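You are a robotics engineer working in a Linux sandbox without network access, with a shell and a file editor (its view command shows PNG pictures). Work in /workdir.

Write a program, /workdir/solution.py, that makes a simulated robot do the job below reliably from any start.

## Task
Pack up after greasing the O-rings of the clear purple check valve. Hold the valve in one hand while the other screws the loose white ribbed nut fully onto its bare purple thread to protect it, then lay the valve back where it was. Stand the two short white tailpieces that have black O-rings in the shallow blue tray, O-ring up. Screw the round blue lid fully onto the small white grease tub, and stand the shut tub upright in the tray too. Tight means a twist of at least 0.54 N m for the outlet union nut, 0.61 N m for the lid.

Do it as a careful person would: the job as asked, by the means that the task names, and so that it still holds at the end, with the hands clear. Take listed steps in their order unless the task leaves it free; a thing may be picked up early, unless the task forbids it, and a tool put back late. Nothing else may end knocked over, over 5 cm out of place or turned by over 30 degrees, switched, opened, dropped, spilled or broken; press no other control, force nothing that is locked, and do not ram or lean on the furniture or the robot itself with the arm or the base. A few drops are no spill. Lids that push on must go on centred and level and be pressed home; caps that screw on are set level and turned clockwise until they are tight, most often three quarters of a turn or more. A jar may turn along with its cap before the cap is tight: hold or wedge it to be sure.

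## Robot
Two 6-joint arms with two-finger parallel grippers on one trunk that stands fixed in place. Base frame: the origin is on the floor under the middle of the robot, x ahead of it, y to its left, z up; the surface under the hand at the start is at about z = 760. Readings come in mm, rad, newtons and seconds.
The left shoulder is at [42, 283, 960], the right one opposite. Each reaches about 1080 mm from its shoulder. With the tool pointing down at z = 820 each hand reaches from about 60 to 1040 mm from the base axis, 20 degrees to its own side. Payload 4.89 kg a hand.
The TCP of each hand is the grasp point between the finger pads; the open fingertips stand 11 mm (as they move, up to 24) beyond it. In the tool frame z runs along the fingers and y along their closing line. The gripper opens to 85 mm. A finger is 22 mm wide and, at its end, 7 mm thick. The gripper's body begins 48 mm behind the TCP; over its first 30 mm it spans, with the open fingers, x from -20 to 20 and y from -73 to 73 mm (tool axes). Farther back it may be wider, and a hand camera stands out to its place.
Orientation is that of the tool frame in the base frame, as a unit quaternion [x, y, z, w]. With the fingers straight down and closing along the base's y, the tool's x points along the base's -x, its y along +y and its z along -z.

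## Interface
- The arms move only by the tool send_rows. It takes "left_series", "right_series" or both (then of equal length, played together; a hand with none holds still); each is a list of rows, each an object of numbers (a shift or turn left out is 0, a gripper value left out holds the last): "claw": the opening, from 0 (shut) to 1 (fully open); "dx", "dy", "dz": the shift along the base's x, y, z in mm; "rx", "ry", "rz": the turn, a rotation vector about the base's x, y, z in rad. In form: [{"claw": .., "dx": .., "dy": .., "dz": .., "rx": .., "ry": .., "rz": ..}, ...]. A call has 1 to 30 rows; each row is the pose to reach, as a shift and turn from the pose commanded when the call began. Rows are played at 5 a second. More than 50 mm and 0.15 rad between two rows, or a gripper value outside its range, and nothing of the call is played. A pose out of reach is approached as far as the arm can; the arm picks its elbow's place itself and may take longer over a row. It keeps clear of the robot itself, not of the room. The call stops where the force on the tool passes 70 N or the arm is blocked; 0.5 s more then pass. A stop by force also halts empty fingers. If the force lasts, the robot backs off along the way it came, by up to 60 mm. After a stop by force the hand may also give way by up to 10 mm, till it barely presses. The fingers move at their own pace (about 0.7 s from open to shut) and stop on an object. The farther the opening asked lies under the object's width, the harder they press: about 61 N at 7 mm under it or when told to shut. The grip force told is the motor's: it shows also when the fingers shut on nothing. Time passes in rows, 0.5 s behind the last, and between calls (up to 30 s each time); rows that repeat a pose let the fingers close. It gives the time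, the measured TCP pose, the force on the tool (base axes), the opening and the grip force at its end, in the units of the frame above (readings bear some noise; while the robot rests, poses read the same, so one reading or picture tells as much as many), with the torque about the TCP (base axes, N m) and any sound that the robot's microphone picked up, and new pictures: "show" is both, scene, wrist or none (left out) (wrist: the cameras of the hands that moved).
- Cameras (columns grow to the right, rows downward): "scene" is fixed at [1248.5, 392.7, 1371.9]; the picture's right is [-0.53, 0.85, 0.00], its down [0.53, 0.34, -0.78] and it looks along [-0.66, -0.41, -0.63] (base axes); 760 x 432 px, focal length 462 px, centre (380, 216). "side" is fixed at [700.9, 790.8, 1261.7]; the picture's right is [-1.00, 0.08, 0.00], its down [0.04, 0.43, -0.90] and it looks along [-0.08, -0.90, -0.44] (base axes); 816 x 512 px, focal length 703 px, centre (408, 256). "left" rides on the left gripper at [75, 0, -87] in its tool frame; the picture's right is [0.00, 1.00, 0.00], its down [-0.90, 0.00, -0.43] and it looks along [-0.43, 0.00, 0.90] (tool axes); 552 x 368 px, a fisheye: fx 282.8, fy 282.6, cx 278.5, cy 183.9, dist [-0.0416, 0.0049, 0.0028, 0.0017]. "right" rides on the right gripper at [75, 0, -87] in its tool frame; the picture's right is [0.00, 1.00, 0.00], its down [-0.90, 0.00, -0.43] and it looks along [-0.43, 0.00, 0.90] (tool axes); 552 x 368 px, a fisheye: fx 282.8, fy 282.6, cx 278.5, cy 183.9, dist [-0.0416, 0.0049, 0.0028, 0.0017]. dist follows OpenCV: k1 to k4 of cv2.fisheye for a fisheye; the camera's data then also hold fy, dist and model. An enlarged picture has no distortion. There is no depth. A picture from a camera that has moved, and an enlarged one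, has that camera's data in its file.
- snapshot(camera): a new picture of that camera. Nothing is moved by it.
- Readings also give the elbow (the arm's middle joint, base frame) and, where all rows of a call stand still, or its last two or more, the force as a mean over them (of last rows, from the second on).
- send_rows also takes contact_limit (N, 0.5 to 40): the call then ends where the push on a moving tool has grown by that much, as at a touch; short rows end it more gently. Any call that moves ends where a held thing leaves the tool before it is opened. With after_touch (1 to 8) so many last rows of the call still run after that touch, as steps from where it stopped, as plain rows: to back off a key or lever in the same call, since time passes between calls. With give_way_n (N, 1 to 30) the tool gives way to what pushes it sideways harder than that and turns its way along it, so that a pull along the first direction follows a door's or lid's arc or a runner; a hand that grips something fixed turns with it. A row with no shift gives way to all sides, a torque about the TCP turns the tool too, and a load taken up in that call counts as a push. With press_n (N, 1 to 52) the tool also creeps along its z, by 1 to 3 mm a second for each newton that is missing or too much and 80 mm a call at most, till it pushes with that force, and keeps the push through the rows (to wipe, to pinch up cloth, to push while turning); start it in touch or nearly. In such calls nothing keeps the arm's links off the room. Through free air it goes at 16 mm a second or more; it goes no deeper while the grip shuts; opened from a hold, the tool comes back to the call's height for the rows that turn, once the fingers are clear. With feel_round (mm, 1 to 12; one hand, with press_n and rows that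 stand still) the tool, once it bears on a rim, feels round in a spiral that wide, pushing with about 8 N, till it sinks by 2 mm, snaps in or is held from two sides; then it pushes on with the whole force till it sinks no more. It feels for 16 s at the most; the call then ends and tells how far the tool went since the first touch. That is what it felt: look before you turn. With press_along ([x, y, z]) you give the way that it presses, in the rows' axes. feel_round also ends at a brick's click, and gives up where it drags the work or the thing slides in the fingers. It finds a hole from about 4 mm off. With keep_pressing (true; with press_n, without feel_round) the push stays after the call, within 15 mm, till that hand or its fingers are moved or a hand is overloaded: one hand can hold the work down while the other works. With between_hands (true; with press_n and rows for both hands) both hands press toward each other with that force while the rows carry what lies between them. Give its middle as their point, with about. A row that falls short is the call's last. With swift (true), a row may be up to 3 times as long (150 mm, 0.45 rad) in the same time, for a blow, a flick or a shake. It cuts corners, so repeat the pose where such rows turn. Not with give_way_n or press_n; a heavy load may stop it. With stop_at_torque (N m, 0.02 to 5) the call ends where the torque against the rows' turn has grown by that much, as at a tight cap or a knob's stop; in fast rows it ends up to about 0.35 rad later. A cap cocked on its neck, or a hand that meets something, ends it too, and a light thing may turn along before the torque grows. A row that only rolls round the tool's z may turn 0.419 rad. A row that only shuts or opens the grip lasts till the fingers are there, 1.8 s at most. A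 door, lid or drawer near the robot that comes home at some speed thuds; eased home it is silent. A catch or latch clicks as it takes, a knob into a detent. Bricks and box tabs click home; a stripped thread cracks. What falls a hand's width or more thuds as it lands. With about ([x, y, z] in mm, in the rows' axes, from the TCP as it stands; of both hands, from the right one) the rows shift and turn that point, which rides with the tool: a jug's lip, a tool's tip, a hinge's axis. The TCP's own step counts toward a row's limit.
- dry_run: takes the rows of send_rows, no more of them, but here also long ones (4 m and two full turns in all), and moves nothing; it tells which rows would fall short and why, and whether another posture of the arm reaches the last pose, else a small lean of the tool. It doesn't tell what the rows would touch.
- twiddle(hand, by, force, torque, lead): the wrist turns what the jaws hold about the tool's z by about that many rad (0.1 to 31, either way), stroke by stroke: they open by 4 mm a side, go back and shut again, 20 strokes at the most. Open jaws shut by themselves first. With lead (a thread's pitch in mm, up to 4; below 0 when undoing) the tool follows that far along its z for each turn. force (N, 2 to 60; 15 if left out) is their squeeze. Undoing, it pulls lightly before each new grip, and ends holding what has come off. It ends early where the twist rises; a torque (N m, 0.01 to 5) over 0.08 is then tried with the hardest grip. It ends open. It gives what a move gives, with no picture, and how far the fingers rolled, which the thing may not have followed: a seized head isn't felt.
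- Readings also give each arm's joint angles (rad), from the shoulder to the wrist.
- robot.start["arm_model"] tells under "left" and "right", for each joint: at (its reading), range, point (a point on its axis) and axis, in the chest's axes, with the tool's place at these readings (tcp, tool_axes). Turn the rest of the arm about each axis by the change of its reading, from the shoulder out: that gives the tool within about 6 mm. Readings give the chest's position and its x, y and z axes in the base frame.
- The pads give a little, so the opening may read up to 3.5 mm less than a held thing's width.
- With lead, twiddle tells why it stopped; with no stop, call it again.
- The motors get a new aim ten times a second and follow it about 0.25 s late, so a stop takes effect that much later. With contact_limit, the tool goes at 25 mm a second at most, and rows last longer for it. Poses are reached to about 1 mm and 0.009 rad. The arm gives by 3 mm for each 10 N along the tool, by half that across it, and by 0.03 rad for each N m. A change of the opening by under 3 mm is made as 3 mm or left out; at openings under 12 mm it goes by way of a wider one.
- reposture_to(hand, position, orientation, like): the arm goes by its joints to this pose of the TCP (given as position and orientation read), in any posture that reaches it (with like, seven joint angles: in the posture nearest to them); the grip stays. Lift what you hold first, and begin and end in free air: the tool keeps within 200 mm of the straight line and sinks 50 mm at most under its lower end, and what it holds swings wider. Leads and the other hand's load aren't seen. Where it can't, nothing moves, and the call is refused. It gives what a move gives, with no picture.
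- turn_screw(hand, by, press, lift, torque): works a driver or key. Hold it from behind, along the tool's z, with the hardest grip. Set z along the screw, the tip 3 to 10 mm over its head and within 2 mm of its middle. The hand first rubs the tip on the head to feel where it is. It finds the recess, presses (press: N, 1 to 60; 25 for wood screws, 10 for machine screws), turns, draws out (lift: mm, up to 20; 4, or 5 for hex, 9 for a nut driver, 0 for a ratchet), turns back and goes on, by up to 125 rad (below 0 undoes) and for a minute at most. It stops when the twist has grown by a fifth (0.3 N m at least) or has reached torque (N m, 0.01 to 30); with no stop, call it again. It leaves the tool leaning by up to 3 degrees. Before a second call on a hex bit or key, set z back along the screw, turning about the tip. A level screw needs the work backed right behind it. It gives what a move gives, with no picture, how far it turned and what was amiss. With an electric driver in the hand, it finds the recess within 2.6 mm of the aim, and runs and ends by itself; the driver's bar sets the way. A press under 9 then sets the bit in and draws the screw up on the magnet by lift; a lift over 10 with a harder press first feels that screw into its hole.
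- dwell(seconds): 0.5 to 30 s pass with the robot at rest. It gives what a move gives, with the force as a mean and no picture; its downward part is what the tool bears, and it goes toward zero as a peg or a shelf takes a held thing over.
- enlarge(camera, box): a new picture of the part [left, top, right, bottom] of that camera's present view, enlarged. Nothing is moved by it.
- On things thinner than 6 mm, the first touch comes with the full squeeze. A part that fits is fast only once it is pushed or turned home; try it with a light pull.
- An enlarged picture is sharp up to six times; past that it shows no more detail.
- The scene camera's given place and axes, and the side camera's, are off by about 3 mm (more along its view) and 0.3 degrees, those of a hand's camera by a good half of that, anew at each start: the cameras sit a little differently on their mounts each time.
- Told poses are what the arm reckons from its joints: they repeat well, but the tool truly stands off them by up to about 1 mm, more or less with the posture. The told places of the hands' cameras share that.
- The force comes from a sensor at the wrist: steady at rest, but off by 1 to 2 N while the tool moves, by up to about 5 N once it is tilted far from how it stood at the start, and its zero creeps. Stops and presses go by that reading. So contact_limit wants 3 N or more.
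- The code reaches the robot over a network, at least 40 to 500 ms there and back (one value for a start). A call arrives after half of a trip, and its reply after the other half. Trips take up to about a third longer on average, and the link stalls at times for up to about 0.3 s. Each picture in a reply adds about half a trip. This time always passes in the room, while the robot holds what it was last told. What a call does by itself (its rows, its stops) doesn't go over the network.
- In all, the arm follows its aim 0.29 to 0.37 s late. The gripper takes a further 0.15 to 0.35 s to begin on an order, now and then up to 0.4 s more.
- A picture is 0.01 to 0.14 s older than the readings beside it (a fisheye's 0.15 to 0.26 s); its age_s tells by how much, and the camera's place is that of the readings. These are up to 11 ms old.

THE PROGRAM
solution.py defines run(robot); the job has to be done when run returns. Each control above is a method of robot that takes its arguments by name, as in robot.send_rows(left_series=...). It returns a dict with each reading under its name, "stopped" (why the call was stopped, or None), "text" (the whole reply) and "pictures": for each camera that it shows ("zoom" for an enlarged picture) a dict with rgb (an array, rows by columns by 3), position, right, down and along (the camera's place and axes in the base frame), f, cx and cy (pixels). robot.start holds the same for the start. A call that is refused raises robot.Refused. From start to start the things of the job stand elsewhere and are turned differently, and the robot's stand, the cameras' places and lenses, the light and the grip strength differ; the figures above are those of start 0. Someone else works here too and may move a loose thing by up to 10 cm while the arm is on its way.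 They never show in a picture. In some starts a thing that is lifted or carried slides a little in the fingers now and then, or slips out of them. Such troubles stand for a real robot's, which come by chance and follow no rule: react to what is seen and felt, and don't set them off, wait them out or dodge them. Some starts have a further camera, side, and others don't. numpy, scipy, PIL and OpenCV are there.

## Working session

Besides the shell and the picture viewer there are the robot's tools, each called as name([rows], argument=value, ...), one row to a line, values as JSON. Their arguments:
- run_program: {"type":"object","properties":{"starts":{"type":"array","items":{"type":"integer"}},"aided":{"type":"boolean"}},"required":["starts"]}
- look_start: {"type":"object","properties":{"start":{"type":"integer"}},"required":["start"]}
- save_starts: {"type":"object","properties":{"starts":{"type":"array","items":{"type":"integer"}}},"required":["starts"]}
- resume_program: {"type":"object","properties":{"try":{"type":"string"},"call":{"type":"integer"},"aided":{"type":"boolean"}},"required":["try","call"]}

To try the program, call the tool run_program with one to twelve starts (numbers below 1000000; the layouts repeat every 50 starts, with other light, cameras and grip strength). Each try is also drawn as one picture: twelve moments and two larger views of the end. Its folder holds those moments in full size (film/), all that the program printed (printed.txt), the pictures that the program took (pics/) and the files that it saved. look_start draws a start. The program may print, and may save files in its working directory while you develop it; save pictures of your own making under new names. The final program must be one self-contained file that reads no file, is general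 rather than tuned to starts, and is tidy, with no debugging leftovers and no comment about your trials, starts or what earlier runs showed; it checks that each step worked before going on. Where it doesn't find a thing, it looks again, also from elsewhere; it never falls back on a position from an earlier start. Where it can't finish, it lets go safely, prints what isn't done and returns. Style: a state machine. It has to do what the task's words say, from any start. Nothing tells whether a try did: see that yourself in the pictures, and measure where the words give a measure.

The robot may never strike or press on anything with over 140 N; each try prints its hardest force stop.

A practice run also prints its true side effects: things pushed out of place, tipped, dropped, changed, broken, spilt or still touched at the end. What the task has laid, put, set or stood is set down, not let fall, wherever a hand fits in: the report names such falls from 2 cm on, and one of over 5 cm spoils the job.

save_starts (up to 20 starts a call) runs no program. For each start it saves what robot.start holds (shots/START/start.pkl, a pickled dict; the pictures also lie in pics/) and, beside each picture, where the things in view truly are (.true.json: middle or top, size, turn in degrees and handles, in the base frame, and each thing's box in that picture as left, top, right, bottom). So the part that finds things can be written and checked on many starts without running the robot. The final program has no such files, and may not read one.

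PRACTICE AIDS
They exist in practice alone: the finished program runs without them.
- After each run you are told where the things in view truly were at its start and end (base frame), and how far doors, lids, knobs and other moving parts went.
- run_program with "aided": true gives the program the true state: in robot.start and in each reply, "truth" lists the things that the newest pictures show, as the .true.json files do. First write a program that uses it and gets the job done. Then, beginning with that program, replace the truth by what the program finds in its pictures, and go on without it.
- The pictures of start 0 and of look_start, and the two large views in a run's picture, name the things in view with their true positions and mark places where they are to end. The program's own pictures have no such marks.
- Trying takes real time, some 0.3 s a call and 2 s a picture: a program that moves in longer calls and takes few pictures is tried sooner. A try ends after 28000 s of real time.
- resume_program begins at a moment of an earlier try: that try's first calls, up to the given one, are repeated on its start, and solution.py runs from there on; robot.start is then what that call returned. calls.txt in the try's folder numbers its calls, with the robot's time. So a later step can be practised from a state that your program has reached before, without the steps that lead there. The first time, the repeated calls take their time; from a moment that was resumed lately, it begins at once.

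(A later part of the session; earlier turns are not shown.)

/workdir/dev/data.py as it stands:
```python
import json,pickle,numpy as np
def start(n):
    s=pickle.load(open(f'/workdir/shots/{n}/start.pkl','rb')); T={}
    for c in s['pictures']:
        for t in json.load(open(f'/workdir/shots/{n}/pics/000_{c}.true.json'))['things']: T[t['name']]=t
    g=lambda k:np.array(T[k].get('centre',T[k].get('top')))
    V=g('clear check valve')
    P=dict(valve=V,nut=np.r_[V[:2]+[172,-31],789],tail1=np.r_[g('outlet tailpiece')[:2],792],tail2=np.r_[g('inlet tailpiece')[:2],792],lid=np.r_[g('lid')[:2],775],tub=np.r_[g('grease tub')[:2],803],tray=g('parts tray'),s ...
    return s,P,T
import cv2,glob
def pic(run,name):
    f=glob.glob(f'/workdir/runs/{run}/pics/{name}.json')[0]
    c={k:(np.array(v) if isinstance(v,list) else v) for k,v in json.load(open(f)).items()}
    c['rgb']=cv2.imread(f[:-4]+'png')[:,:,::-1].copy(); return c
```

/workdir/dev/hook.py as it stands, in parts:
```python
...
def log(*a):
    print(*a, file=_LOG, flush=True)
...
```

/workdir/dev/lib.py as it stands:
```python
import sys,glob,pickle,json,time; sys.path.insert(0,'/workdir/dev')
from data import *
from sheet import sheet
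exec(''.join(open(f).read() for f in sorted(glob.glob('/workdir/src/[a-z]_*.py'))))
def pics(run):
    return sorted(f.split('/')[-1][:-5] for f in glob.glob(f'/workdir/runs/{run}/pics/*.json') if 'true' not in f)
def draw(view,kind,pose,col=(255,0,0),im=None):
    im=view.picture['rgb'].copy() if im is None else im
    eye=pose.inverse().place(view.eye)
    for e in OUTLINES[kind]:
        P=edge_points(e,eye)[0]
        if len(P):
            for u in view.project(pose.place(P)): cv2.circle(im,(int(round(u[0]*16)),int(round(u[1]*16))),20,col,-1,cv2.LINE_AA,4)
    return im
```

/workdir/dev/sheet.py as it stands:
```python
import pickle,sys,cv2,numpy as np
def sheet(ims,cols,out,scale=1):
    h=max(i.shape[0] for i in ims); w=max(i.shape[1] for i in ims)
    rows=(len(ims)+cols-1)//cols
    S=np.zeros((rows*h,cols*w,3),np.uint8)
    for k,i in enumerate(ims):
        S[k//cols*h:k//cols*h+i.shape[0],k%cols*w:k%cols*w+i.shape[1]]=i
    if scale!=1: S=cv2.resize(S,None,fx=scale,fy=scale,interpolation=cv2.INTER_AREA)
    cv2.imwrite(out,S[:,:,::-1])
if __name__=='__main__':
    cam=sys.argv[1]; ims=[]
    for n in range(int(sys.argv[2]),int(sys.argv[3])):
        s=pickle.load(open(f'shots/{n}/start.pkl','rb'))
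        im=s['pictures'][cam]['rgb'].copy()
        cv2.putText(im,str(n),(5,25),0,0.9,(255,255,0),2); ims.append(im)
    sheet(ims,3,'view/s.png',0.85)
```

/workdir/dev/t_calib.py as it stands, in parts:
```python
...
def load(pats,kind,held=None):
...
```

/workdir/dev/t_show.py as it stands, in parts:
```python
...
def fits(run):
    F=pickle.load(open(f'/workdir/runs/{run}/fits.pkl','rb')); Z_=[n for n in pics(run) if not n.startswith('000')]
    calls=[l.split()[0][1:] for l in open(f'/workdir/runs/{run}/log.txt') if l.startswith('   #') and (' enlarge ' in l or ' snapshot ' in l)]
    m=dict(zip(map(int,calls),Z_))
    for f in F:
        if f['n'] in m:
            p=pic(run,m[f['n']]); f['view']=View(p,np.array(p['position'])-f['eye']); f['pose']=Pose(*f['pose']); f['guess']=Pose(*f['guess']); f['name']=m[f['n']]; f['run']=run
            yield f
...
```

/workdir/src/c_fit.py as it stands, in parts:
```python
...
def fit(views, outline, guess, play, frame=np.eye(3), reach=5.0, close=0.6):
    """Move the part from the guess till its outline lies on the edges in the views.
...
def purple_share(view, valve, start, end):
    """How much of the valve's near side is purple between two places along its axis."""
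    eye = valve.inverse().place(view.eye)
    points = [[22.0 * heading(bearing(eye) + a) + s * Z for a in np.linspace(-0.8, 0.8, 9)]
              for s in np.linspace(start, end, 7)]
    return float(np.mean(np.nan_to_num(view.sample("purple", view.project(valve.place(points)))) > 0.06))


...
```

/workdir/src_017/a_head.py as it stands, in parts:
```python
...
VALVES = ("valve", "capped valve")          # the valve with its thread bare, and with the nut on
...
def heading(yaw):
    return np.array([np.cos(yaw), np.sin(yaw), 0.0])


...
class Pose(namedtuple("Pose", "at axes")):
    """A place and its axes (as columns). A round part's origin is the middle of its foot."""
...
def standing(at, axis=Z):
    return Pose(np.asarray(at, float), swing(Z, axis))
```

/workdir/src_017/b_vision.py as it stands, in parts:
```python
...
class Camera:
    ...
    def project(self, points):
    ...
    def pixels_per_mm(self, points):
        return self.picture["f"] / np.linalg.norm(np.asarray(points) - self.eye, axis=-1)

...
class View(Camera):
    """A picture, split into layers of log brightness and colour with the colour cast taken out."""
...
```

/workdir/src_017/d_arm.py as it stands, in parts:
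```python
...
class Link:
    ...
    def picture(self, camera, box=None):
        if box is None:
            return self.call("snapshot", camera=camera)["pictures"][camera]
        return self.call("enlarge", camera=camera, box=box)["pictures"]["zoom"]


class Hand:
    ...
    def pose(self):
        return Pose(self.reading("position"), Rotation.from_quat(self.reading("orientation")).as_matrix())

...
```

```bash
cd /workdir; cat dev/lg.py; grep -n -E "^==|^ !|HELD|sign|~ clear" runs/019_start3029/log.txt | cut -c1-190 | head -90
```

```text
# lg.py RUN from to [grep] : compact log
import sys,re,glob
run=glob.glob(f'/workdir/runs/{sys.argv[1]}')[0]; a=int(sys.argv[2]); b=int(sys.argv[3]); pat=sys.argv[4] if len(sys.argv)>4 else None; n=0
for l in open(run+'/log.txt'):
    m=re.match(r'\s+#(\d+)',l)
    if m: n=int(m[1])
    if not a<=n<=b: continue
    if re.match(r' - (turn|park|find_|regrip)',l) or ' enlarge ' in l or ' snapshot ' in l: continue
    if pat and not re.search(pat,l): continue
    l=re.sub(r"'about': \[.*?\],? ?",'',l); l=l.replace("'contact_limit'",'cl').replace("'press_n'",'pr').replace("'stop_at_torque'",'st').replace("{'seconds': 0.5}",'dw')
    l=re.sub(r"; the commanded pose is now the measured one",'',l); l=l.replace('stopped in row','STOP').replace(' hand): the',')')
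    l=re.sub(r' grip \[.*?camerr \[.*?\]','',l) if '-> None' not in l else l
    l=re.sub(r'(\d)\.0\b',r'\1',l).replace(', ',',').strip()
    print(l[:int(sys.argv[5]) if len(sys.argv)>5 else 170])
1:== survey  #0
30:== take_valve  #14
48:   HELD held nut guess [718.8, -171.6, 815.4] -> [718.87, -172.52, 808.13] z [-0.021, -0.048, 0.999] support 0.69 TRUE [720.0, -169.0, 830.0] yaw 35.0 tilt 0
77:      ~ clear check valve [725.0, -16.0, 791.0] yaw 112.0 tilt 90 in left [-7.7, 0.6, 0.7]
79:      ~ clear check valve [725.0, -16.0, 853.0] yaw 112.0 tilt 90 in left [-7.5, 0.7, 0.9]
81:      ~ clear check valve [600.0, -21.0, 998.0] yaw -124.0 tilt 179 in left [-8.0, -1.0, 0.8]
82:== take_nut  #41
101:   HELD valve end guess [600.8, -20.3, 979.8] -> [601.33, -20.8, 979.77] z [0.024, -0.012, 1.0] support 0.66 TRUE [601.0, -21.0, 998.0] yaw -124.0 tilt 180
105:   HELD valve end guess [601.3, -20.9, 979.9] -> [599.81, -22.07, 980.07] z [-0.003, 0.005, 1.0] support 0.63 TRUE [601.0, -21.0, 998.0] yaw -124.0 tilt 180
108:   HELD held nut guess [529.3, -31.7, 1090.1] -> [531.84, -32.52, 1090.27] z [-0.006, -0.014, 1.0] support 0.88 TRUE [531.0, -31.0, 1104.0] yaw -159.0 tilt 1
112:      ~ clear check valve [601.0, -21.0, 992.0] yaw -124.0 tilt 179 in left [-8.0, -0.5, 1.0]
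115:      ~ clear check valve [601.0, -21.0, 989.0] yaw -124.0 tilt 179 in left [-7.1, -0.6, 0.7]
118:      ~ clear check valve [601.0, -21.0, 984.0] yaw -124.0 tilt 179 in left [-0.9, -0.2, 1.1]
126:   HELD held nut guess [600.5, -21.0, 1051.0] -> [599.67, -22.42, 1061.77] z [0.0, 0.021, 1.0] support 0.81 TRUE [599.0, -21.0, 1076.0] yaw -159.0 tilt 1
135:   HELD valve end guess [602.3, -23.1, 973.5] -> [600.8, -20.94, 964.18] z [0.007, 0.01, 1.0] support 0.65 TRUE [601.0, -22.0, 985.0] yaw -123.0 tilt 179
139:   HELD valve end guess [600.8, -20.9, 964.3] -> [601.15, -22.11, 966.37] z [0.011, 0.0, 1.0] support 0.58 TRUE [601.0, -22.0, 985.0] yaw -123.0 tilt 179
142:   HELD held nut guess [529.4, -30.5, 1086.1] -> [530.23, -30.55, 1086.85] z [-0.021, -0.003, 1.0] support 0.89 TRUE [529.0, -30.0, 1101.0] yaw -159.0 tilt 1
146:      ~ clear check valve [602.0, -21.0, 975.0] yaw -123.0 tilt 179 in left [-0.6, -0.4, 0.6]
149:      ~ clear check valve [601.0, -21.0, 964.0] yaw -121.0 tilt 179 in left [11.4, -0.3, -0.2]
156:      ~ clear check valve [601.0, -22.0, 957.0] yaw -120.0 tilt 179 in left [20.0, -0.7, 0.2]
159:   HELD held nut guess [601.9, -21.2, 1033.7] -> [601.86, -21.33, 1034.24] z [0.014, 0.009, 1.0] support 0.85 TRUE [602.0, -21.0, 1049.0] yaw -159.0 tilt 1
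166:   HELD valve end guess [601.5, -21.4, 958.1] -> [603.03, -21.44, 956.74] z [-0.014, -0.016, 1.0] support 0.43 TRUE [601.0, -21.0, 956.0] yaw -120.0 tilt 179
167: ! find_neck: the valve sits badly in the left hand
168: ! set_cap: the valve sits badly in the left hand
169: ! take_nut: the valve sits badly in the left hand
170:== recover  #80
175:== survey  #81
178:      ~ clear check valve [449.0, 330.0, 1040.0] yaw -90.0 tilt 91 in left [20.2, -0.5, 0.3]
185:      ~ clear check valve [400.0, 89.0, 1030.0] yaw -90.0 tilt 91 in left [20.3, -0.9, -0.3]
188:      ~ clear check valve [701.0, 176.0, 1030.0] yaw -107.0 tilt 91 in left [19.7, -0.4, -0.5]
192:      ~ clear check valve [450.0, 329.0, 1041.0] yaw -90.0 tilt 91 in left [19.8, -0.6, -0.1]
209:== put_down  #95
214:   HELD held nut guess [646.7, -259.7, 815.4] -> [647.37, -260.9, 815.09] z [0.0, -0.003, 1.0] support 0.70 TRUE [647.0, -259.0, 829.0] yaw 23.0 tilt 0
225:== lay_valve  #103
227:      ~ clear check valve [744.0, -8.0, 930.0] yaw 113.0 tilt 91 in left [20.1, 0.2, -0.3]
230:      ~ clear check valve [745.0, -9.0, 847.0] yaw 112.0 tilt 91 in left [20.4, 1.0, -0.2]
232:      ~ clear check valve [745.0, -9.0, 796.0] yaw 112.0 tilt 91 in left [20.4, 1.0, -0.4]
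234:      ~ clear check valve [745.0, -9.0, 791.0] yaw 113.0 tilt 91 in left [20.0, 0.8, -0.6]
236:      ~ clear check valve [746.0, -11.0, 791.0] yaw 113.0 tilt 90 in left [20.8, 3.8, -0.5]
243:== take_valve  #112
255:      ~ clear check valve [745.0, -8.0, 791.0] yaw 114.0 tilt 90 in left [-8.4, 0.4, 0.3]
257:      ~ clear check valve [744.0, -8.0, 853.0] yaw 114.0 tilt 90 in left [-9.1, 0.3, 0.8]
259:      ~ clear check valve [601.0, -21.0, 999.0] yaw -125.0 tilt 179 in left [-9.3, -0.9, 1.7]
260:== take_nut  #121
279:   HELD valve end guess [600.2, -20.3, 980.8] -> [599.78, -22.22, 980.62] z [0.004, -0.025, 1.0] support 0.57 TRUE [600.0, -21.0, 999.0] yaw -125.0 tilt 179
283:   HELD valve end guess [599.8, -22.3, 980.6] -> [600.67, -21.21, 980.86] z [-0.016, -0.009, 1.0] support 0.62 TRUE [600.0, -21.0, 999.0] yaw -125.0 tilt 179
286:   HELD held nut guess [524.9, -34.5, 1091.2] -> [525.92, -35.34, 1091.33] z [-0.004, -0.004, 1.0] support 0.88 TRUE [525.0, -34.0, 1106.0] yaw -165.0 tilt 0
290:      ~ clear check valve [600.0, -21.0, 994.0] yaw -125.0 tilt 180 in left [-9.2, -0.8, 0.7]
293:      ~ clear check valve [601.0, -21.0, 990.0] yaw -126.0 tilt 179 in left [-7.2, -0.3, 1.2]
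296:      ~ clear check valve [600.0, -21.0, 986.0] yaw -126.0 tilt 180 in left [-3.3, -0.8, 0.1]
302:      ~ clear check valve [601.0, -22.0, 969.0] yaw -126.0 tilt 179 in left [15.0, -0.8, 0.5]
305:== screw_nut  #141
309:      ~ clear check valve [600.0, -21.0, 966.0] yaw -126.0 tilt 180 in left [15.1, -0.3, 0.1]
321:   HELD held nut guess [599.6, -22.7, 1031.6] -> [599.0, -24.7, 1043.47] z [-0.003, 0.004, 1.0] support 0.85 TRUE [599.0, -23.0, 1057.0] yaw -134.0 tilt 0
338:   HELD held nut guess [599.7, -25.4, 1042.5] -> [600.33, -25.87, 1043.29] z [-0.003, -0.003, 1.0] support 0.87 TRUE [600.0, -25.0, 1057.0] yaw -101.0 tilt 0
354:   HELD held nut guess [601.0, -26.5, 1042.7] -> [601.5, -27.74, 1043.16] z [-0.001, 0.002, 1.0] support 0.85 TRUE [601.0, -26.0, 1057.0] yaw -68.0 tilt 0
380:   HELD held nut guess [601.7, -28.8, 1042.5] -> [602.19, -30.07, 1043.07] z [-0.003, 0.0, 1.0] support 0.87 TRUE [602.0, -29.0, 1057.0] yaw -34.0 tilt 0
407:      ~ red desk sign [800.0, 234.0, 807.0] yaw 35.0 tilt 2
410:   HELD held nut guess [602.8, -31.1, 1042.9] -> [600.91, -31.13, 1042.13] z [-0.038, -0.003, 0.999] support 0.51 TRUE [836.0, 215.0, 791.0] yaw -81.0 tilt 90
413:      ~ clear check valve [601.0, -22.0, 965.0] yaw -127.0 tilt 175 in left [15.8, -1.0, 1.1]
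415:      ~ clear check valve [601.0, -22.0, 967.0] yaw -127.0 tilt 176 in left [15.4, -0.2, 0.9]
417:   HELD held nut guess [600.9, -31.1, 1042.1] -> [600.96, -32.73, 1046.88] z [0.021, -0.006, 1.0] support 0.49 TRUE [836.0, 215.0, 791.0] yaw -81.0 tilt 90
418: ! regrip: the nut is not between the fingers as it should be
419: ! turn: the nut is not between the fingers as it should be
420: ! run_down: the nut is not between the fingers as it should be
421: ! screw_nut: the nut is not between the fingers as it should be
422:== recover  #188
425:== survey  #189
428:      ~ clear check valve [454.0, 329.0, 1040.0] yaw -90.0 tilt 94 in left [15.2, -0.8, 0.5]
434:      ~ clear check valve [404.0, 90.0, 1029.0] yaw -89.0 tilt 95 in left [15.9, -0.3, 1.4]
437:      ~ clear check valve [705.0, 174.0, 1029.0] yaw -107.0 tilt 94 in left [15.8, -0.9, 0.5]
441:      ~ clear check valve [454.0, 330.0, 1039.0] yaw -90.0 tilt 95 in left [15.0, -0.3, 1.2]
455:== lay_valve  #203
457:      ~ clear check valve [748.0, -8.0, 929.0] yaw 113.0 tilt 94 in left [15.4, 0.4, 0.7]
460:      ~ clear check valve [748.0, -8.0, 848.0] yaw 113.0 tilt 94 in left [15.2, 0.9, 0.3]
462:      ~ clear check valve [748.0, -8.0, 797.0] yaw 113.0 tilt 95 in left [15.5, 0.7, 0.6]
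464:      ~ clear check valve [748.0, -8.0, 793.0] yaw 113.0 tilt 95 in left [15.6, 0.8, 0.8]
466:      ~ clear check valve [748.0, -6.0, 791.0] yaw 112.0 tilt 90 in left [16.4, -1.0, 2.9]
473:== take_valve  #212
490:      ~ clear check valve [746.0, -4.0, 791.0] yaw 114.0 tilt 90 in left [-0.5, 1.0, 0.4]
492:      ~ clear check valve [747.0, -4.0, 853.0] yaw 114.0 tilt 90 in left [0.3, 1.3, 0.7]
494:      ~ clear check valve [600.0, -21.0, 990.0] yaw -126.0 tilt 180 in left [-0.0, -0.6, 1.0]
495:== retake_cap  #224
499:   HELD held nut guess [600.3, -20.5, 1030.4] -> [600.96, -23.26, 1038.97] z [-0.02, 0.013, 1.0] support 0.87 TRUE [836.0, 215.0, 791.0] yaw -81.0 tilt 90
503:== screw_nut  #228
517:   HELD held nut guess [600.7, -23.7, 1038.1] -> [598.95, -23.12, 1036.6] z [-0.006, 0.004, 1.0] support 0.92 TRUE [836.0, 215.0, 791.0] yaw -81.0 tilt 90
522:== lay_valve  #235
524:      ~ clear check valve [742.0, -8.0, 929.0] yaw 112.0 tilt 90 in left [-0.0, 0.1, 0.5]
527:      ~ clear check valve [743.0, -10.0, 847.0] yaw 113.0 tilt 90 in left [0.0, 1.0, 0.4]
529:      ~ clear check valve [742.0, -9.0, 796.0] yaw 113.0 tilt 90 in left [-0.0, 0.5, 0.6]
```

View /workdir/runs/019_start3029/film.png

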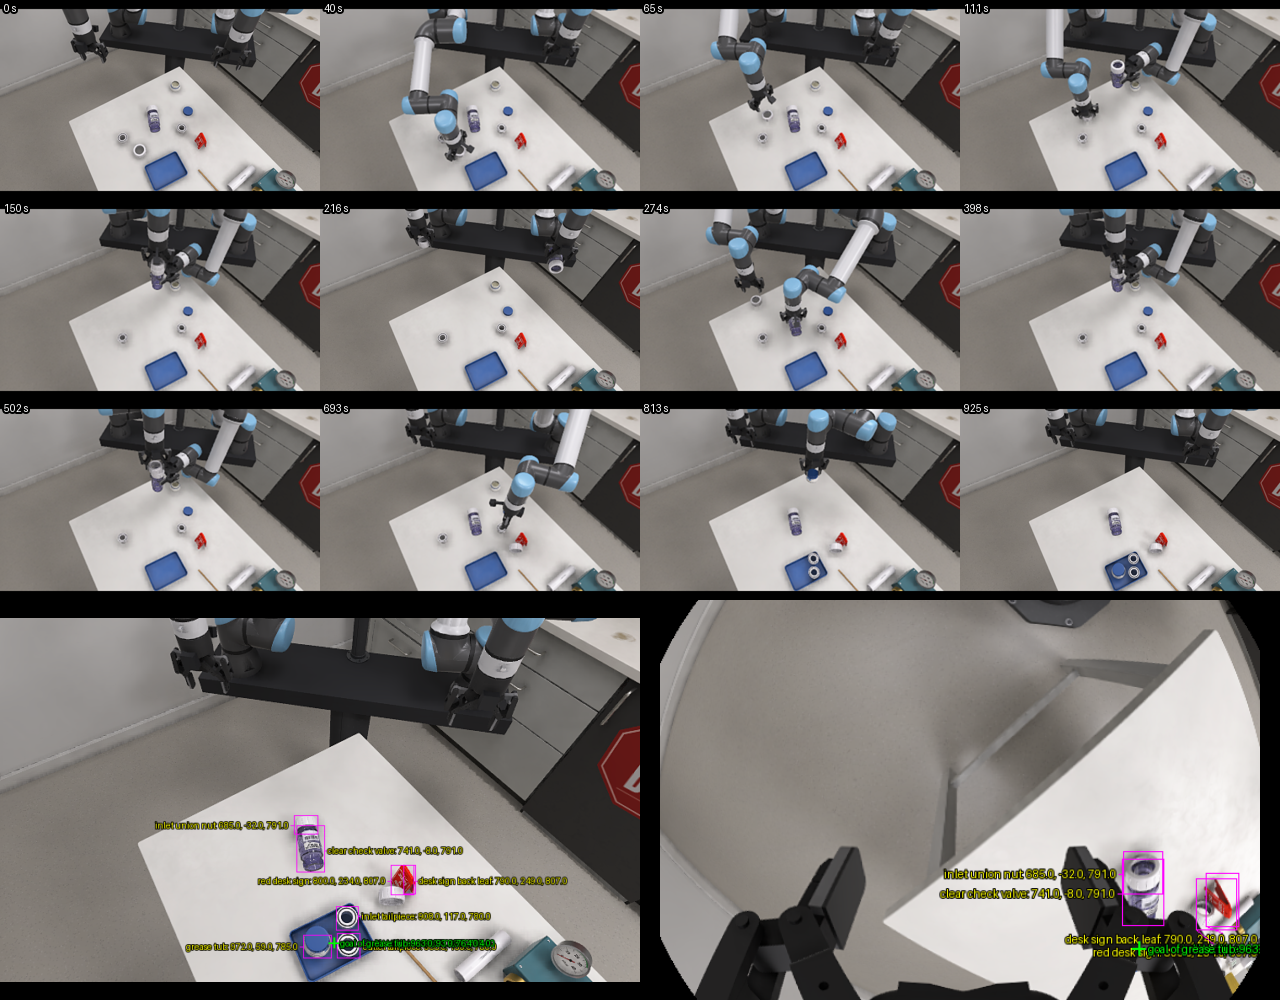

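```bash
cd /workdir; sed -n '18,82p;236,259p;466,494p' runs/019_start3029/log.txt | grep -E "SURVEY valve|MEASURE (capped )?valve|enlarge|==" | cut -c1-200; ls runs/019_start3029/pics | grep zoom.png | head -14 | tr '\n' ' '
```

```text
     SURVEY valve valve [748.0, -8.8, 790.5] [-0.89, -0.46, 0.0] TRUE [726.0, -19.0, 791.0] yaw 111.0 tilt 90
== take_valve  #14
   #16 enlarge {'camera': 'right', 'box': [208, 93, 348, 233]}
   #18 enlarge {'camera': 'right', 'box': [182, 105, 373, 295]}
   #23 enlarge {'camera': 'right', 'box': [151, 118, 405, 368]}
   #30 enlarge {'camera': 'right', 'box': [207, 91, 349, 232]}
   #33 enlarge {'camera': 'left', 'box': [110, 0, 441, 328]}
   MEASURE valve guess [748.0, -8.8, 790.5] -> [741.21, -8.9, 790.54] z [-0.923, -0.384, 0.0] yaw -67.4 support 0.57 TRUE [726.0, -19.0, 791.0] yaw 111.0 tilt 90
   #35 enlarge {'camera': 'left', 'box': [111, 0, 443, 329]}
   MEASURE valve guess [741.2, -8.9, 790.5] -> [740.71, -8.99, 790.3] z [-0.921, -0.389, -0.0] yaw -67.1 support 0.55 TRUE [726.0, -19.0, 791.0] yaw 111.0 tilt 90
   #37 enlarge {'camera': 'left', 'box': [79, 0, 472, 368]}
   MEASURE valve guess [740.7, -9.0, 790.5] -> [741.48, -8.72, 789.57] z [-0.924, -0.383, 0.0] yaw -67.5 support 0.56 TRUE [726.0, -19.0, 791.0] yaw 111.0 tilt 90
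== take_nut  #41
   #111 enlarge {'camera': 'left', 'box': [110, 0, 445, 319]}
   MEASURE valve guess [742.1, -9.1, 790.5] -> [759.22, -0.91, 789.49] z [-0.913, -0.409, -0.0] yaw -65.9 support 0.55 TRUE [746.0, -10.0, 791.0] yaw 113.0 tilt 90
== take_valve  #112
   #115 enlarge {'camera': 'left', 'box': [111, 0, 442, 327]}
   MEASURE valve guess [759.2, -0.9, 790.5] -> [760.47, 0.13, 790.35] z [-0.909, -0.417, -0.0] yaw -65.4 support 0.56 TRUE [746.0, -10.0, 791.0] yaw 113.0 tilt 90
   #117 enlarge {'camera': 'left', 'box': [80, 0, 474, 368]}
   MEASURE valve guess [760.5, 0.1, 790.5] -> [760.66, 0.23, 789.64] z [-0.909, -0.416, -0.0] yaw -65.4 support 0.55 TRUE [746.0, -10.0, 791.0] yaw 113.0 tilt 90
   #211 enlarge {'camera': 'left', 'box': [109, 0, 440, 329]}
   MEASURE capped valve guess [741.4, -8.6, 790.5] -> [753.0, 0.25, 790.76] z [-0.917, -0.4, 0.0] yaw -66.4 support 0.45 TRUE [748.0, -6.0, 791.0] yaw 112.0 tilt 90
== take_valve  #212
   #214 enlarge {'camera': 'left', 'box': [110, 0, 441, 328]}
   MEASURE capped valve guess [753.0, 0.2, 790.5] -> [754.98, 0.73, 790.77] z [-0.917, -0.398, 0.0] yaw -66.5 support 0.48 TRUE [748.0, -6.0, 791.0] yaw 112.0 tilt 90
   #216 enlarge {'camera': 'left', 'box': [79, 0, 472, 368]}
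   MEASURE capped valve guess [755.0, 0.7, 790.5] -> [751.11, -0.4, 790.87] z [-0.919, -0.393, 0.0] yaw -66.8 support 0.47 TRUE [748.0, -6.0, 791.0] yaw 112.0 tilt 90
   #218 enlarge {'camera': 'left', 'box': [111, 0, 442, 328]}
   MEASURE capped valve guess [751.1, -0.4, 790.5] -> [752.99, 0.29, 791.46] z [-0.917, -0.399, -0.0] yaw -66.5 support 0.50 TRUE [748.0, -6.0, 791.0] yaw 112.0 tilt 90
   #220 enlarge {'camera': 'left', 'box': [79, 0, 473, 368]}
   MEASURE capped valve guess [753.0, 0.3, 790.5] -> [754.8, 1.14, 790.54] z [-0.916, -0.402, -0.0] yaw -66.3 support 0.45 TRUE [748.0, -6.0, 791.0] yaw 112.0 tilt 90
020_zoom.png 022_zoom.png 029_zoom.png 038_zoom.png 043_zoom.png 045_zoom.png 048_zoom.png 056_zoom.png 059_zoom.png 067_zoom.png 070_zoom.png 071_zoom.png 081_zoom.png 086_zoom.png 
```

```bash
cd /workdir/dev; cat > /tmp/v.py <<'EOF'
import sys; sys.path.insert(0,'/workdir/dev')
from lib import *
run='019_start3029'
F=[f for f in pickle.load(open(f'/workdir/runs/{run}/fits.pkl','rb')) if f['kind']=='valve']
ims=[]
for k,n in ((0,'043_zoom'),(2,'048_zoom')):
    f=F[k]; p=pic(run,n); v=View(p,p['position']-f['eye'])
    T=standing(np.array(f['truth']['clear check valve']['centre']),heading(np.radians(21)))
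    P=Pose(*f['pose'])
    for q in (P,T):
        g=fit([v],'valve',q,[8,8,1,0,0,0.15],close=1.0)
        print(g.support,g.pose.at.round(1),purple_share(v,g.pose,-72,-54),purple_share(v,g.pose,48,60))
    ims.append(cv2.resize(draw(v,'valve',g.pose,(0,200,0),draw(v,'valve',P)),(560,560),interpolation=cv2.INTER_AREA))
    m=np.clip(v.layers['purple']*600+100,0,255).astype(np.uint8); m=np.dstack([m,m,m]); m[v.layers['purple']>0.06,0]=0
    ims.append(cv2.resize(m,(560,560),interpolation=cv2.INTER_AREA))
sheet(ims,2,'/workdir/view/a.png')
EOF
python /tmp/v.py
```

```text
0.5728155339805825 [741.3  -8.9 790.6] 0.0 0.9047619047619048
0.48623853211009177 [725.6 -19.  790.8] 0.0 1.0
0.5533980582524272 [740.9  -9.1 788.9] 0.0 0.8095238095238095
0.44954128440366975 [725.7 -19.2 791. ] 0.0 1.0
```

View /workdir/view/a.png

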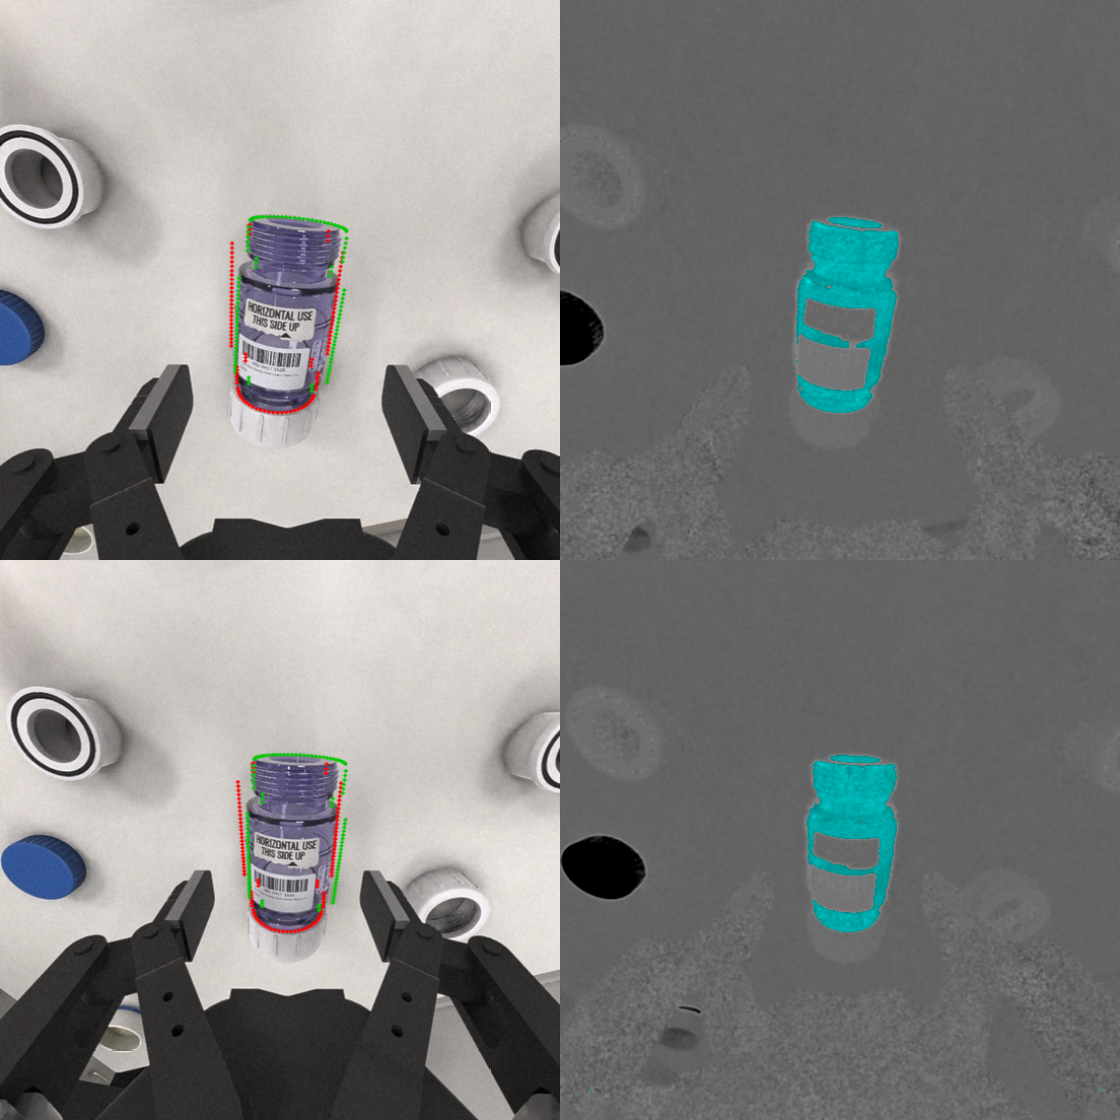

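```bash
cd /workdir; for r in 3029 3027; do grep -m3 -B2 "~ clear check valve.*in left" runs/019_start$r/log.txt | grep "#" | cut -c1-150; grep -m3 "MEASURE valve" runs/019_start$r/log.txt | cut -c1-170; done; cd dev; python - <<'EOF'
from lib import *
for run in ('019_start3029','019_start3027'):
    F=[f for f in pickle.load(open(f'/workdir/runs/{run}/fits.pkl','rb')) if f['kind']=='valve']
    f=F[0]
    for n in ('clear check valve','inlet union nut','outlet union nut','lid','valve flap'): print(f['truth'].get(n))
    print(f['eye'], f['r']['left_position'])
print(json.load(open('/workdir/runs/019_start3029/pics/043_zoom.json')))
EOF
grep -h "MEASURE valve" /workdir/runs/01[6-9]*/log.txt | awk '{for(i=1;i<=NF;i++) if($i=="support") print $(i+1)}' | sort -n | awk '{a[NR]=$1} END {print NR, a[1],a[2],a[3],a[5],a[8],a[10],a[12],a[15],a[int(NR/2)],a[NR]}'
```

```text
   #38 t=88.9 L n=17 {'contact_limit': 5.0} p=[731.9, -12.7, 791.6] F=[-0.7, -0.1, 0.0] T=[0.04, -0.1, 0.01] o=76.5 g=0.1 j6=-2.351 
   #39 t=91.4 L n=2  p=[731.9, -12.6, 791.7] F=[0.4, 0.1, 2.2] T=[-0.01, -0.05, 0.01] o=60.5 g=44.1 j6=-2.349 
   #40 t=93.0 L n=3  p=[731.7, -12.5, 853.9] F=[-1.1, -0.5, -2.3] T=[0.1, -0.19, -0.01] o=60.5 g=44.4 j6=-2.351 
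   #41 t=99.2 L n=26  p=[599.8, -19.7, 990.0] F=[4.6, 0.8, -1.6] T=[0.0, 0.01, -0.49] o=60.5 g=44.5 j6=0.003 
   MEASURE valve guess [748.0, -8.8, 790.5] -> [741.21, -8.9, 790.54] z [-0.923, -0.384, 0.0] yaw -67.4 support 0.57 TRUE [726.0, -19.0, 791.0] yaw 111.0 tilt 90
   MEASURE valve guess [741.2, -8.9, 790.5] -> [740.71, -8.99, 790.3] z [-0.921, -0.389, -0.0] yaw -67.1 support 0.55 TRUE [726.0, -19.0, 791.0] yaw 111.0 tilt 90
   MEASURE valve guess [740.7, -9.0, 790.5] -> [741.48, -8.72, 789.57] z [-0.924, -0.383, 0.0] yaw -67.5 support 0.56 TRUE [726.0, -19.0, 791.0] yaw 111.0 tilt 90
   #38 t=92.1 L n=17 {'contact_limit': 5.0} p=[736.6, -11.3, 791.3] F=[0.2, 0.3, 0.8] T=[-0.03, 0.02, -0.01] o=76.4 g=0.0 j6=0.773 
   #39 t=94.4 L n=2  p=[736.4, -11.2, 791.6] F=[-1.6, 0.7, 3.7] T=[0.03, -0.16, 0.01] o=60.8 g=50.5 j6=0.773 
   #40 t=95.8 L n=3  p=[736.2, -10.8, 853.8] F=[0.1, 0.1, -2.5] T=[0.02, -0.03, -0.01] o=60.8 g=50.0 j6=0.773 
   #41 t=100.5 L n=19  p=[600.5, -20.4, 989.8] F=[0.5, 4.8, -1.8] T=[-0.03, -0.07, -0.64] o=60.4 g=48.8 j6=-0.003 
   MEASURE valve guess [745.9, -12.0, 790.5] -> [726.46, -20.73, 788.54] z [0.932, 0.363, 0.0] yaw -68.7 support 0.79 TRUE [726.0, -19.0, 791.0] yaw 111.0 tilt 90
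   MEASURE valve guess [726.5, -20.7, 790.5] -> [727.66, -14.3, 788.06] z [0.932, 0.363, 0.0] yaw -68.7 support 0.86 TRUE [726.0, -19.0, 791.0] yaw 111.0 tilt 90
   MEASURE valve guess [727.7, -14.3, 790.5] -> [727.24, -14.64, 788.43] z [0.932, 0.362, -0.0] yaw -68.8 support 0.87 TRUE [726.0, -19.0, 791.0] yaw 111.0 tilt 90
{'name': 'clear check valve', 'centre': [726.0, -19.0, 791.0], 'size': [61.0, 61.0, 192.0], 'yaw': 111.0, 'tilt': 90, 'foot_top_z': [760.0, 821.0]}
{'name': 'inlet union nut', 'centre': [669.0, -40.0, 791.0], 'size': [61.0, 61.0, 29.0], 'yaw': -69.0, 'tilt': 90, 'foot_top_z': [760.0, 821.0]}
{'name': 'outlet union nut', 'centre': [721.0, -166.0, 774.0], 'size': [61.0, 61.0, 29.0], 'yaw': 34.0, 'tilt': 0, 'foot_top_z': [760.0, 789.0]}
{'name': 'lid', 'centre': [622.0, 155.0, 767.0], 'size': [54.0, 54.0, 15.0], 'yaw': 45.0, 'tilt': 0, 'foot_top_z': [760.0, 775.0]}
None
[805.2  21.7 972.7] [738.9, -13.6, 885.0]
{'name': 'clear check valve', 'centre': [726.0, -19.0, 791.0], 'size': [61.0, 61.0, 192.0], 'yaw': 111.0, 'tilt': 90, 'foot_top_z': [760.0, 821.0]}
{'name': 'inlet union nut', 'centre': [669.0, -40.0, 791.0], 'size': [61.0, 61.0, 29.0], 'yaw': -69.0, 'tilt': 90, 'foot_top_z': [760.0, 821.0]}
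{'name': 'outlet union nut', 'centre': [720.0, -169.0, 774.0], 'size': [61.0, 61.0, 29.0], 'yaw': 35.0, 'tilt': 0, 'foot_top_z': [760.0, 789.0]}
{'name': 'lid', 'centre': [622.0, 155.0, 767.0], 'size': [54.0, 54.0, 15.0], 'yaw': 45.0, 'tilt': 0, 'foot_top_z': [760.0, 775.0]}
None
[803.6  18.5 972.5] [736.9, -16.8, 884.8]
{'position': [805.2, 21.7, 972.7], 'right': [0.457, -0.8895, 0.0022], 'down': [-0.8031, -0.4116, 0.4308], 'along': [-0.3823, -0.1986, -0.9025], 'f': 326.9, 'cx': 282.9, 'cy': 320.1, 'age_s': 0.243}
131 0.55 0.55 0.55 0.56 0.59 0.68 0.70 0.70 0.84 0.93
```

```bash
cd /workdir; for d in runs/01[0-9]_*; do [ -f $d/log.txt ] && { n=$(grep -c "MEASURE valve.* z \[-0\.[89]" $d/log.txt); [ $n -gt 0 ] && echo $d $n; }; done; cd dev; python t_zerr.py '019_start3029'| head -3; cat > valveset.py <<'EOF'
from lib import *
import re
def valve_cases(pats):
    out=[]
    for d in sorted(sum((glob.glob('/workdir/runs/'+p) for p in pats),[])):
        try: F=pickle.load(open(d+'/fits.pkl','rb'))
        except Exception: continue
        run=d.split('/')[-1]
        ns=[int(m.group(1)) for m in re.finditer(r'#(\d+) enlarge',open(d+'/log.txt').read())]
        Z_=[n for n in pics(run) if n.endswith('zoom')]
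        if len(ns)!=len(Z_): continue
        M=dict(zip(ns,Z_))
        for k,f in enumerate(F):
            if f['kind'] in VALVES+('valve end',) and f['n'] in M: out.append((run,k,M[f['n']],f))
    return out
def view_of(c):
    p=pic(c[0],c[2]); return View(p,p['position']-c[3]['eye'])
if __name__=='__main__':
    C=valve_cases(['01*'])
    from collections import Counter
    print(Counter((c[3]['kind'],bool(c[3]['truth'])) for c in C), len({c[0] for c in C}))
EOF
python valveset.py
```

```text
runs/014_start785 1
runs/015_start2005 2
runs/016_start1107 1
runs/017_start1503 1
runs/019_start3029 6
start3029 r 1.9 n2 n2 n2 n2 n2 n2 n2 n2
start3029 l -8.0 t-7 t-7 t-7 t-8 t-8 t-8 l-8 l-8 o-6 o-8 t-9 t-9 t-9 t-9 t-7 t-7 t-8
nut 8 [-0.3 -0.3  0.   0.6  0.6]
Counter({('valve', True): 201, ('valve end', True): 124, ('capped valve', True): 75, ('valve', False): 37, ('valve end', False): 24, ('capped valve', False): 12}) 72
```

```bash
cd /workdir; for r in 014_start785 015_start2005 016_start1107 017_start1503; do echo $r; grep -E "MEASURE (capped )?valve" runs/$r/log.txt | cut -c12-150; done; cd dev; python t_zerr.py '01*' | awk 'NF>3 && ($2=="l"||$2=="r"){print $3}' | sort -n | awk '{a[NR]=$1} END {print NR; for(i=1;i<=6;i++) printf "%s ",a[i]; printf "... "; for(i=NR-5;i<=NR;i++) printf "%s ",a[i]}'
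```

```text
014_start785
valve guess [706.0, -47.3, 790.5] -> [702.47, -46.73, 789.79] z [-0.921, -0.39, 0.0] yaw -67.1 support 0.59 TRUE [691.0, -54.0, 791.0] yaw 
valve guess [702.5, -46.7, 790.5] -> [689.57, -53.3, 786.61] z [0.935, 0.354, -0.0] yaw -69.3 support 0.75 TRUE [691.0, -54.0, 791.0] yaw 1
valve guess [689.6, -53.3, 790.5] -> [690.05, -56.01, 788.77] z [0.939, 0.344, 0.0] yaw -69.9 support 0.69 TRUE [691.0, -54.0, 791.0] yaw 1
valve guess [690.1, -56.0, 790.5] -> [691.01, -55.55, 787.53] z [0.937, 0.349, -0.0] yaw -69.6 support 0.76 TRUE [691.0, -54.0, 791.0] yaw 
capped valve guess [691.5, -55.7, 790.5] -> [697.46, -60.32, 786.6] z [0.932, 0.361, 0.0] yaw -68.8 support 0.66 TRUE [692.0, -60.0, 791.0]
capped valve guess [697.5, -60.3, 790.5] -> [695.44, -60.64, 785.83] z [0.933, 0.36, 0.0] yaw -68.9 support 0.69 TRUE [692.0, -60.0, 791.0]
capped valve guess [695.4, -60.6, 790.5] -> [704.7, -56.87, 789.02] z [0.919, 0.393, 0.0] yaw -66.8 support 0.61 TRUE [692.0, -60.0, 791.0]
capped valve guess [704.7, -56.9, 790.5] -> [691.82, -62.35, 785.68] z [0.938, 0.347, -0.0] yaw -69.7 support 0.72 TRUE [692.0, -60.0, 791.
capped valve guess [691.8, -62.4, 790.5] -> [695.6, -61.03, 785.8] z [0.934, 0.358, 0.0] yaw -69.0 support 0.72 TRUE [692.0, -60.0, 791.0] 
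capped valve guess [695.6, -61.0, 790.5] -> [693.56, -61.29, 785.69] z [0.934, 0.356, 0.0] yaw -69.1 support 0.63 TRUE [692.0, -60.0, 791.0
capped valve guess [690.8, -55.2, 790.5] -> [695.53, -56.11, 786.2] z [0.928, 0.372, 0.0] yaw -68.2 support 0.69 TRUE [690.0, -56.0, 791.0]
015_start2005
valve guess [706.8, -43.1, 790.5] -> [703.8, -47.43, 790.51] z [-0.921, -0.389, 0.0] yaw -67.1 support 0.58 TRUE [691.0, -54.0, 791.0] yaw 
valve guess [703.8, -47.4, 790.5] -> [704.32, -46.65, 791.05] z [-0.921, -0.389, -0.0] yaw -67.1 support 0.60 TRUE [691.0, -54.0, 791.0] ya
valve guess [704.3, -46.7, 790.5] -> [690.04, -54.78, 786.39] z [0.932, 0.363, -0.0] yaw -68.7 support 0.73 TRUE [691.0, -54.0, 791.0] yaw 
valve guess [690.0, -54.8, 790.5] -> [693.75, -54.4, 787.86] z [0.933, 0.359, 0.0] yaw -69.0 support 0.82 TRUE [691.0, -54.0, 791.0] yaw 11
valve guess [693.7, -54.4, 790.5] -> [693.62, -54.31, 787.27] z [0.934, 0.356, 0.0] yaw -69.1 support 0.92 TRUE [691.0, -54.0, 791.0] yaw 1
capped valve guess [693.2, -54.6, 790.5] -> [696.43, -51.86, 787.75] z [0.934, 0.357, -0.0] yaw -69.1 support 0.61 TRUE [692.0, -51.0, 791.
016_start1107
valve guess [665.7, -83.1, 790.5] -> [666.27, -84.32, 790.71] z [-0.922, -0.387, -0.0] yaw -67.2 support 0.59 
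valve guess [666.3, -84.3, 790.5] -> [654.42, -90.98, 785.5] z [0.934, 0.358, -0.0] yaw -69.0 support 0.79 
valve guess [654.4, -91.0, 790.5] -> [657.47, -88.29, 788.28] z [0.934, 0.358, 0.0] yaw -69.0 support 0.83 
valve guess [657.5, -88.3, 790.5] -> [657.48, -88.17, 788.02] z [0.933, 0.359, 0.0] yaw -69.0 support 0.86 
capped valve guess [657.3, -88.1, 790.5] -> [654.92, -87.53, 788.19] z [0.931, 0.364, 0.0] yaw -68.6 support 0.56 
017_start1503
valve guess [710.4, -45.6, 790.5] -> [700.26, -50.43, 790.8] z [-0.927, -0.375, 0.0] yaw -68.0 support 0.55 TRUE [691.0, -54.0, 791.0] yaw 
valve guess [700.3, -50.4, 790.5] -> [688.68, -56.2, 786.0] z [0.934, 0.358, -0.0] yaw -69.0 support 0.68 TRUE [691.0, -54.0, 791.0] yaw 11
valve guess [688.7, -56.2, 790.5] -> [691.67, -53.2, 787.93] z [0.932, 0.363, 0.0] yaw -68.7 support 0.84 TRUE [691.0, -54.0, 791.0] yaw 11
valve guess [691.7, -53.2, 790.5] -> [691.81, -53.03, 787.75] z [0.933, 0.361, -0.0] yaw -68.9 support 0.87 TRUE [691.0, -54.0, 791.0] yaw 
capped valve guess [691.9, -53.4, 790.5] -> [693.67, -46.84, 789.63] z [0.912, 0.409, -0.0] yaw -65.8 support 0.48 TRUE [691.0, -51.0, 791.
155
-8.0 -5.8 -5.0 -4.2 -3.9 -3.9 ... 3.9 4.0 4.2 5.4 5.6 5.7 
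```

```bash
cd /workdir/dev; cat > /tmp/v.py <<'EOF'
import sys; sys.path.insert(0,'/workdir/dev')
from valveset import *
C=[c for c in valve_cases(['018*','019*']) if c[3]['kind'] in VALVES]
ims=[]
sel=[c for c in C if c[3]['kind']=='valve'][2::19][:4]+[c for c in C if c[3]['kind']!='valve'][::7][:4]
for c in sel:
    v=view_of(c); t=c[3]['truth']['clear check valve']; T=standing(np.array(t['centre']),heading(np.radians(t['yaw']-90)))
    u=v.project(T.at); s=v.pixels_per_mm(T.at)
    M=np.array([[1,0,-(u[0]-50*s)],[0,1,-(u[1]-85*s)]])*(3.2/s)
    ims.append(cv2.warpAffine(v.picture['rgb'],M,(320,500),flags=cv2.INTER_CUBIC))
sheet(ims,4,'/workdir/view/a.png')
EOF
python /tmp/v.py
```

```text
(no output)
```

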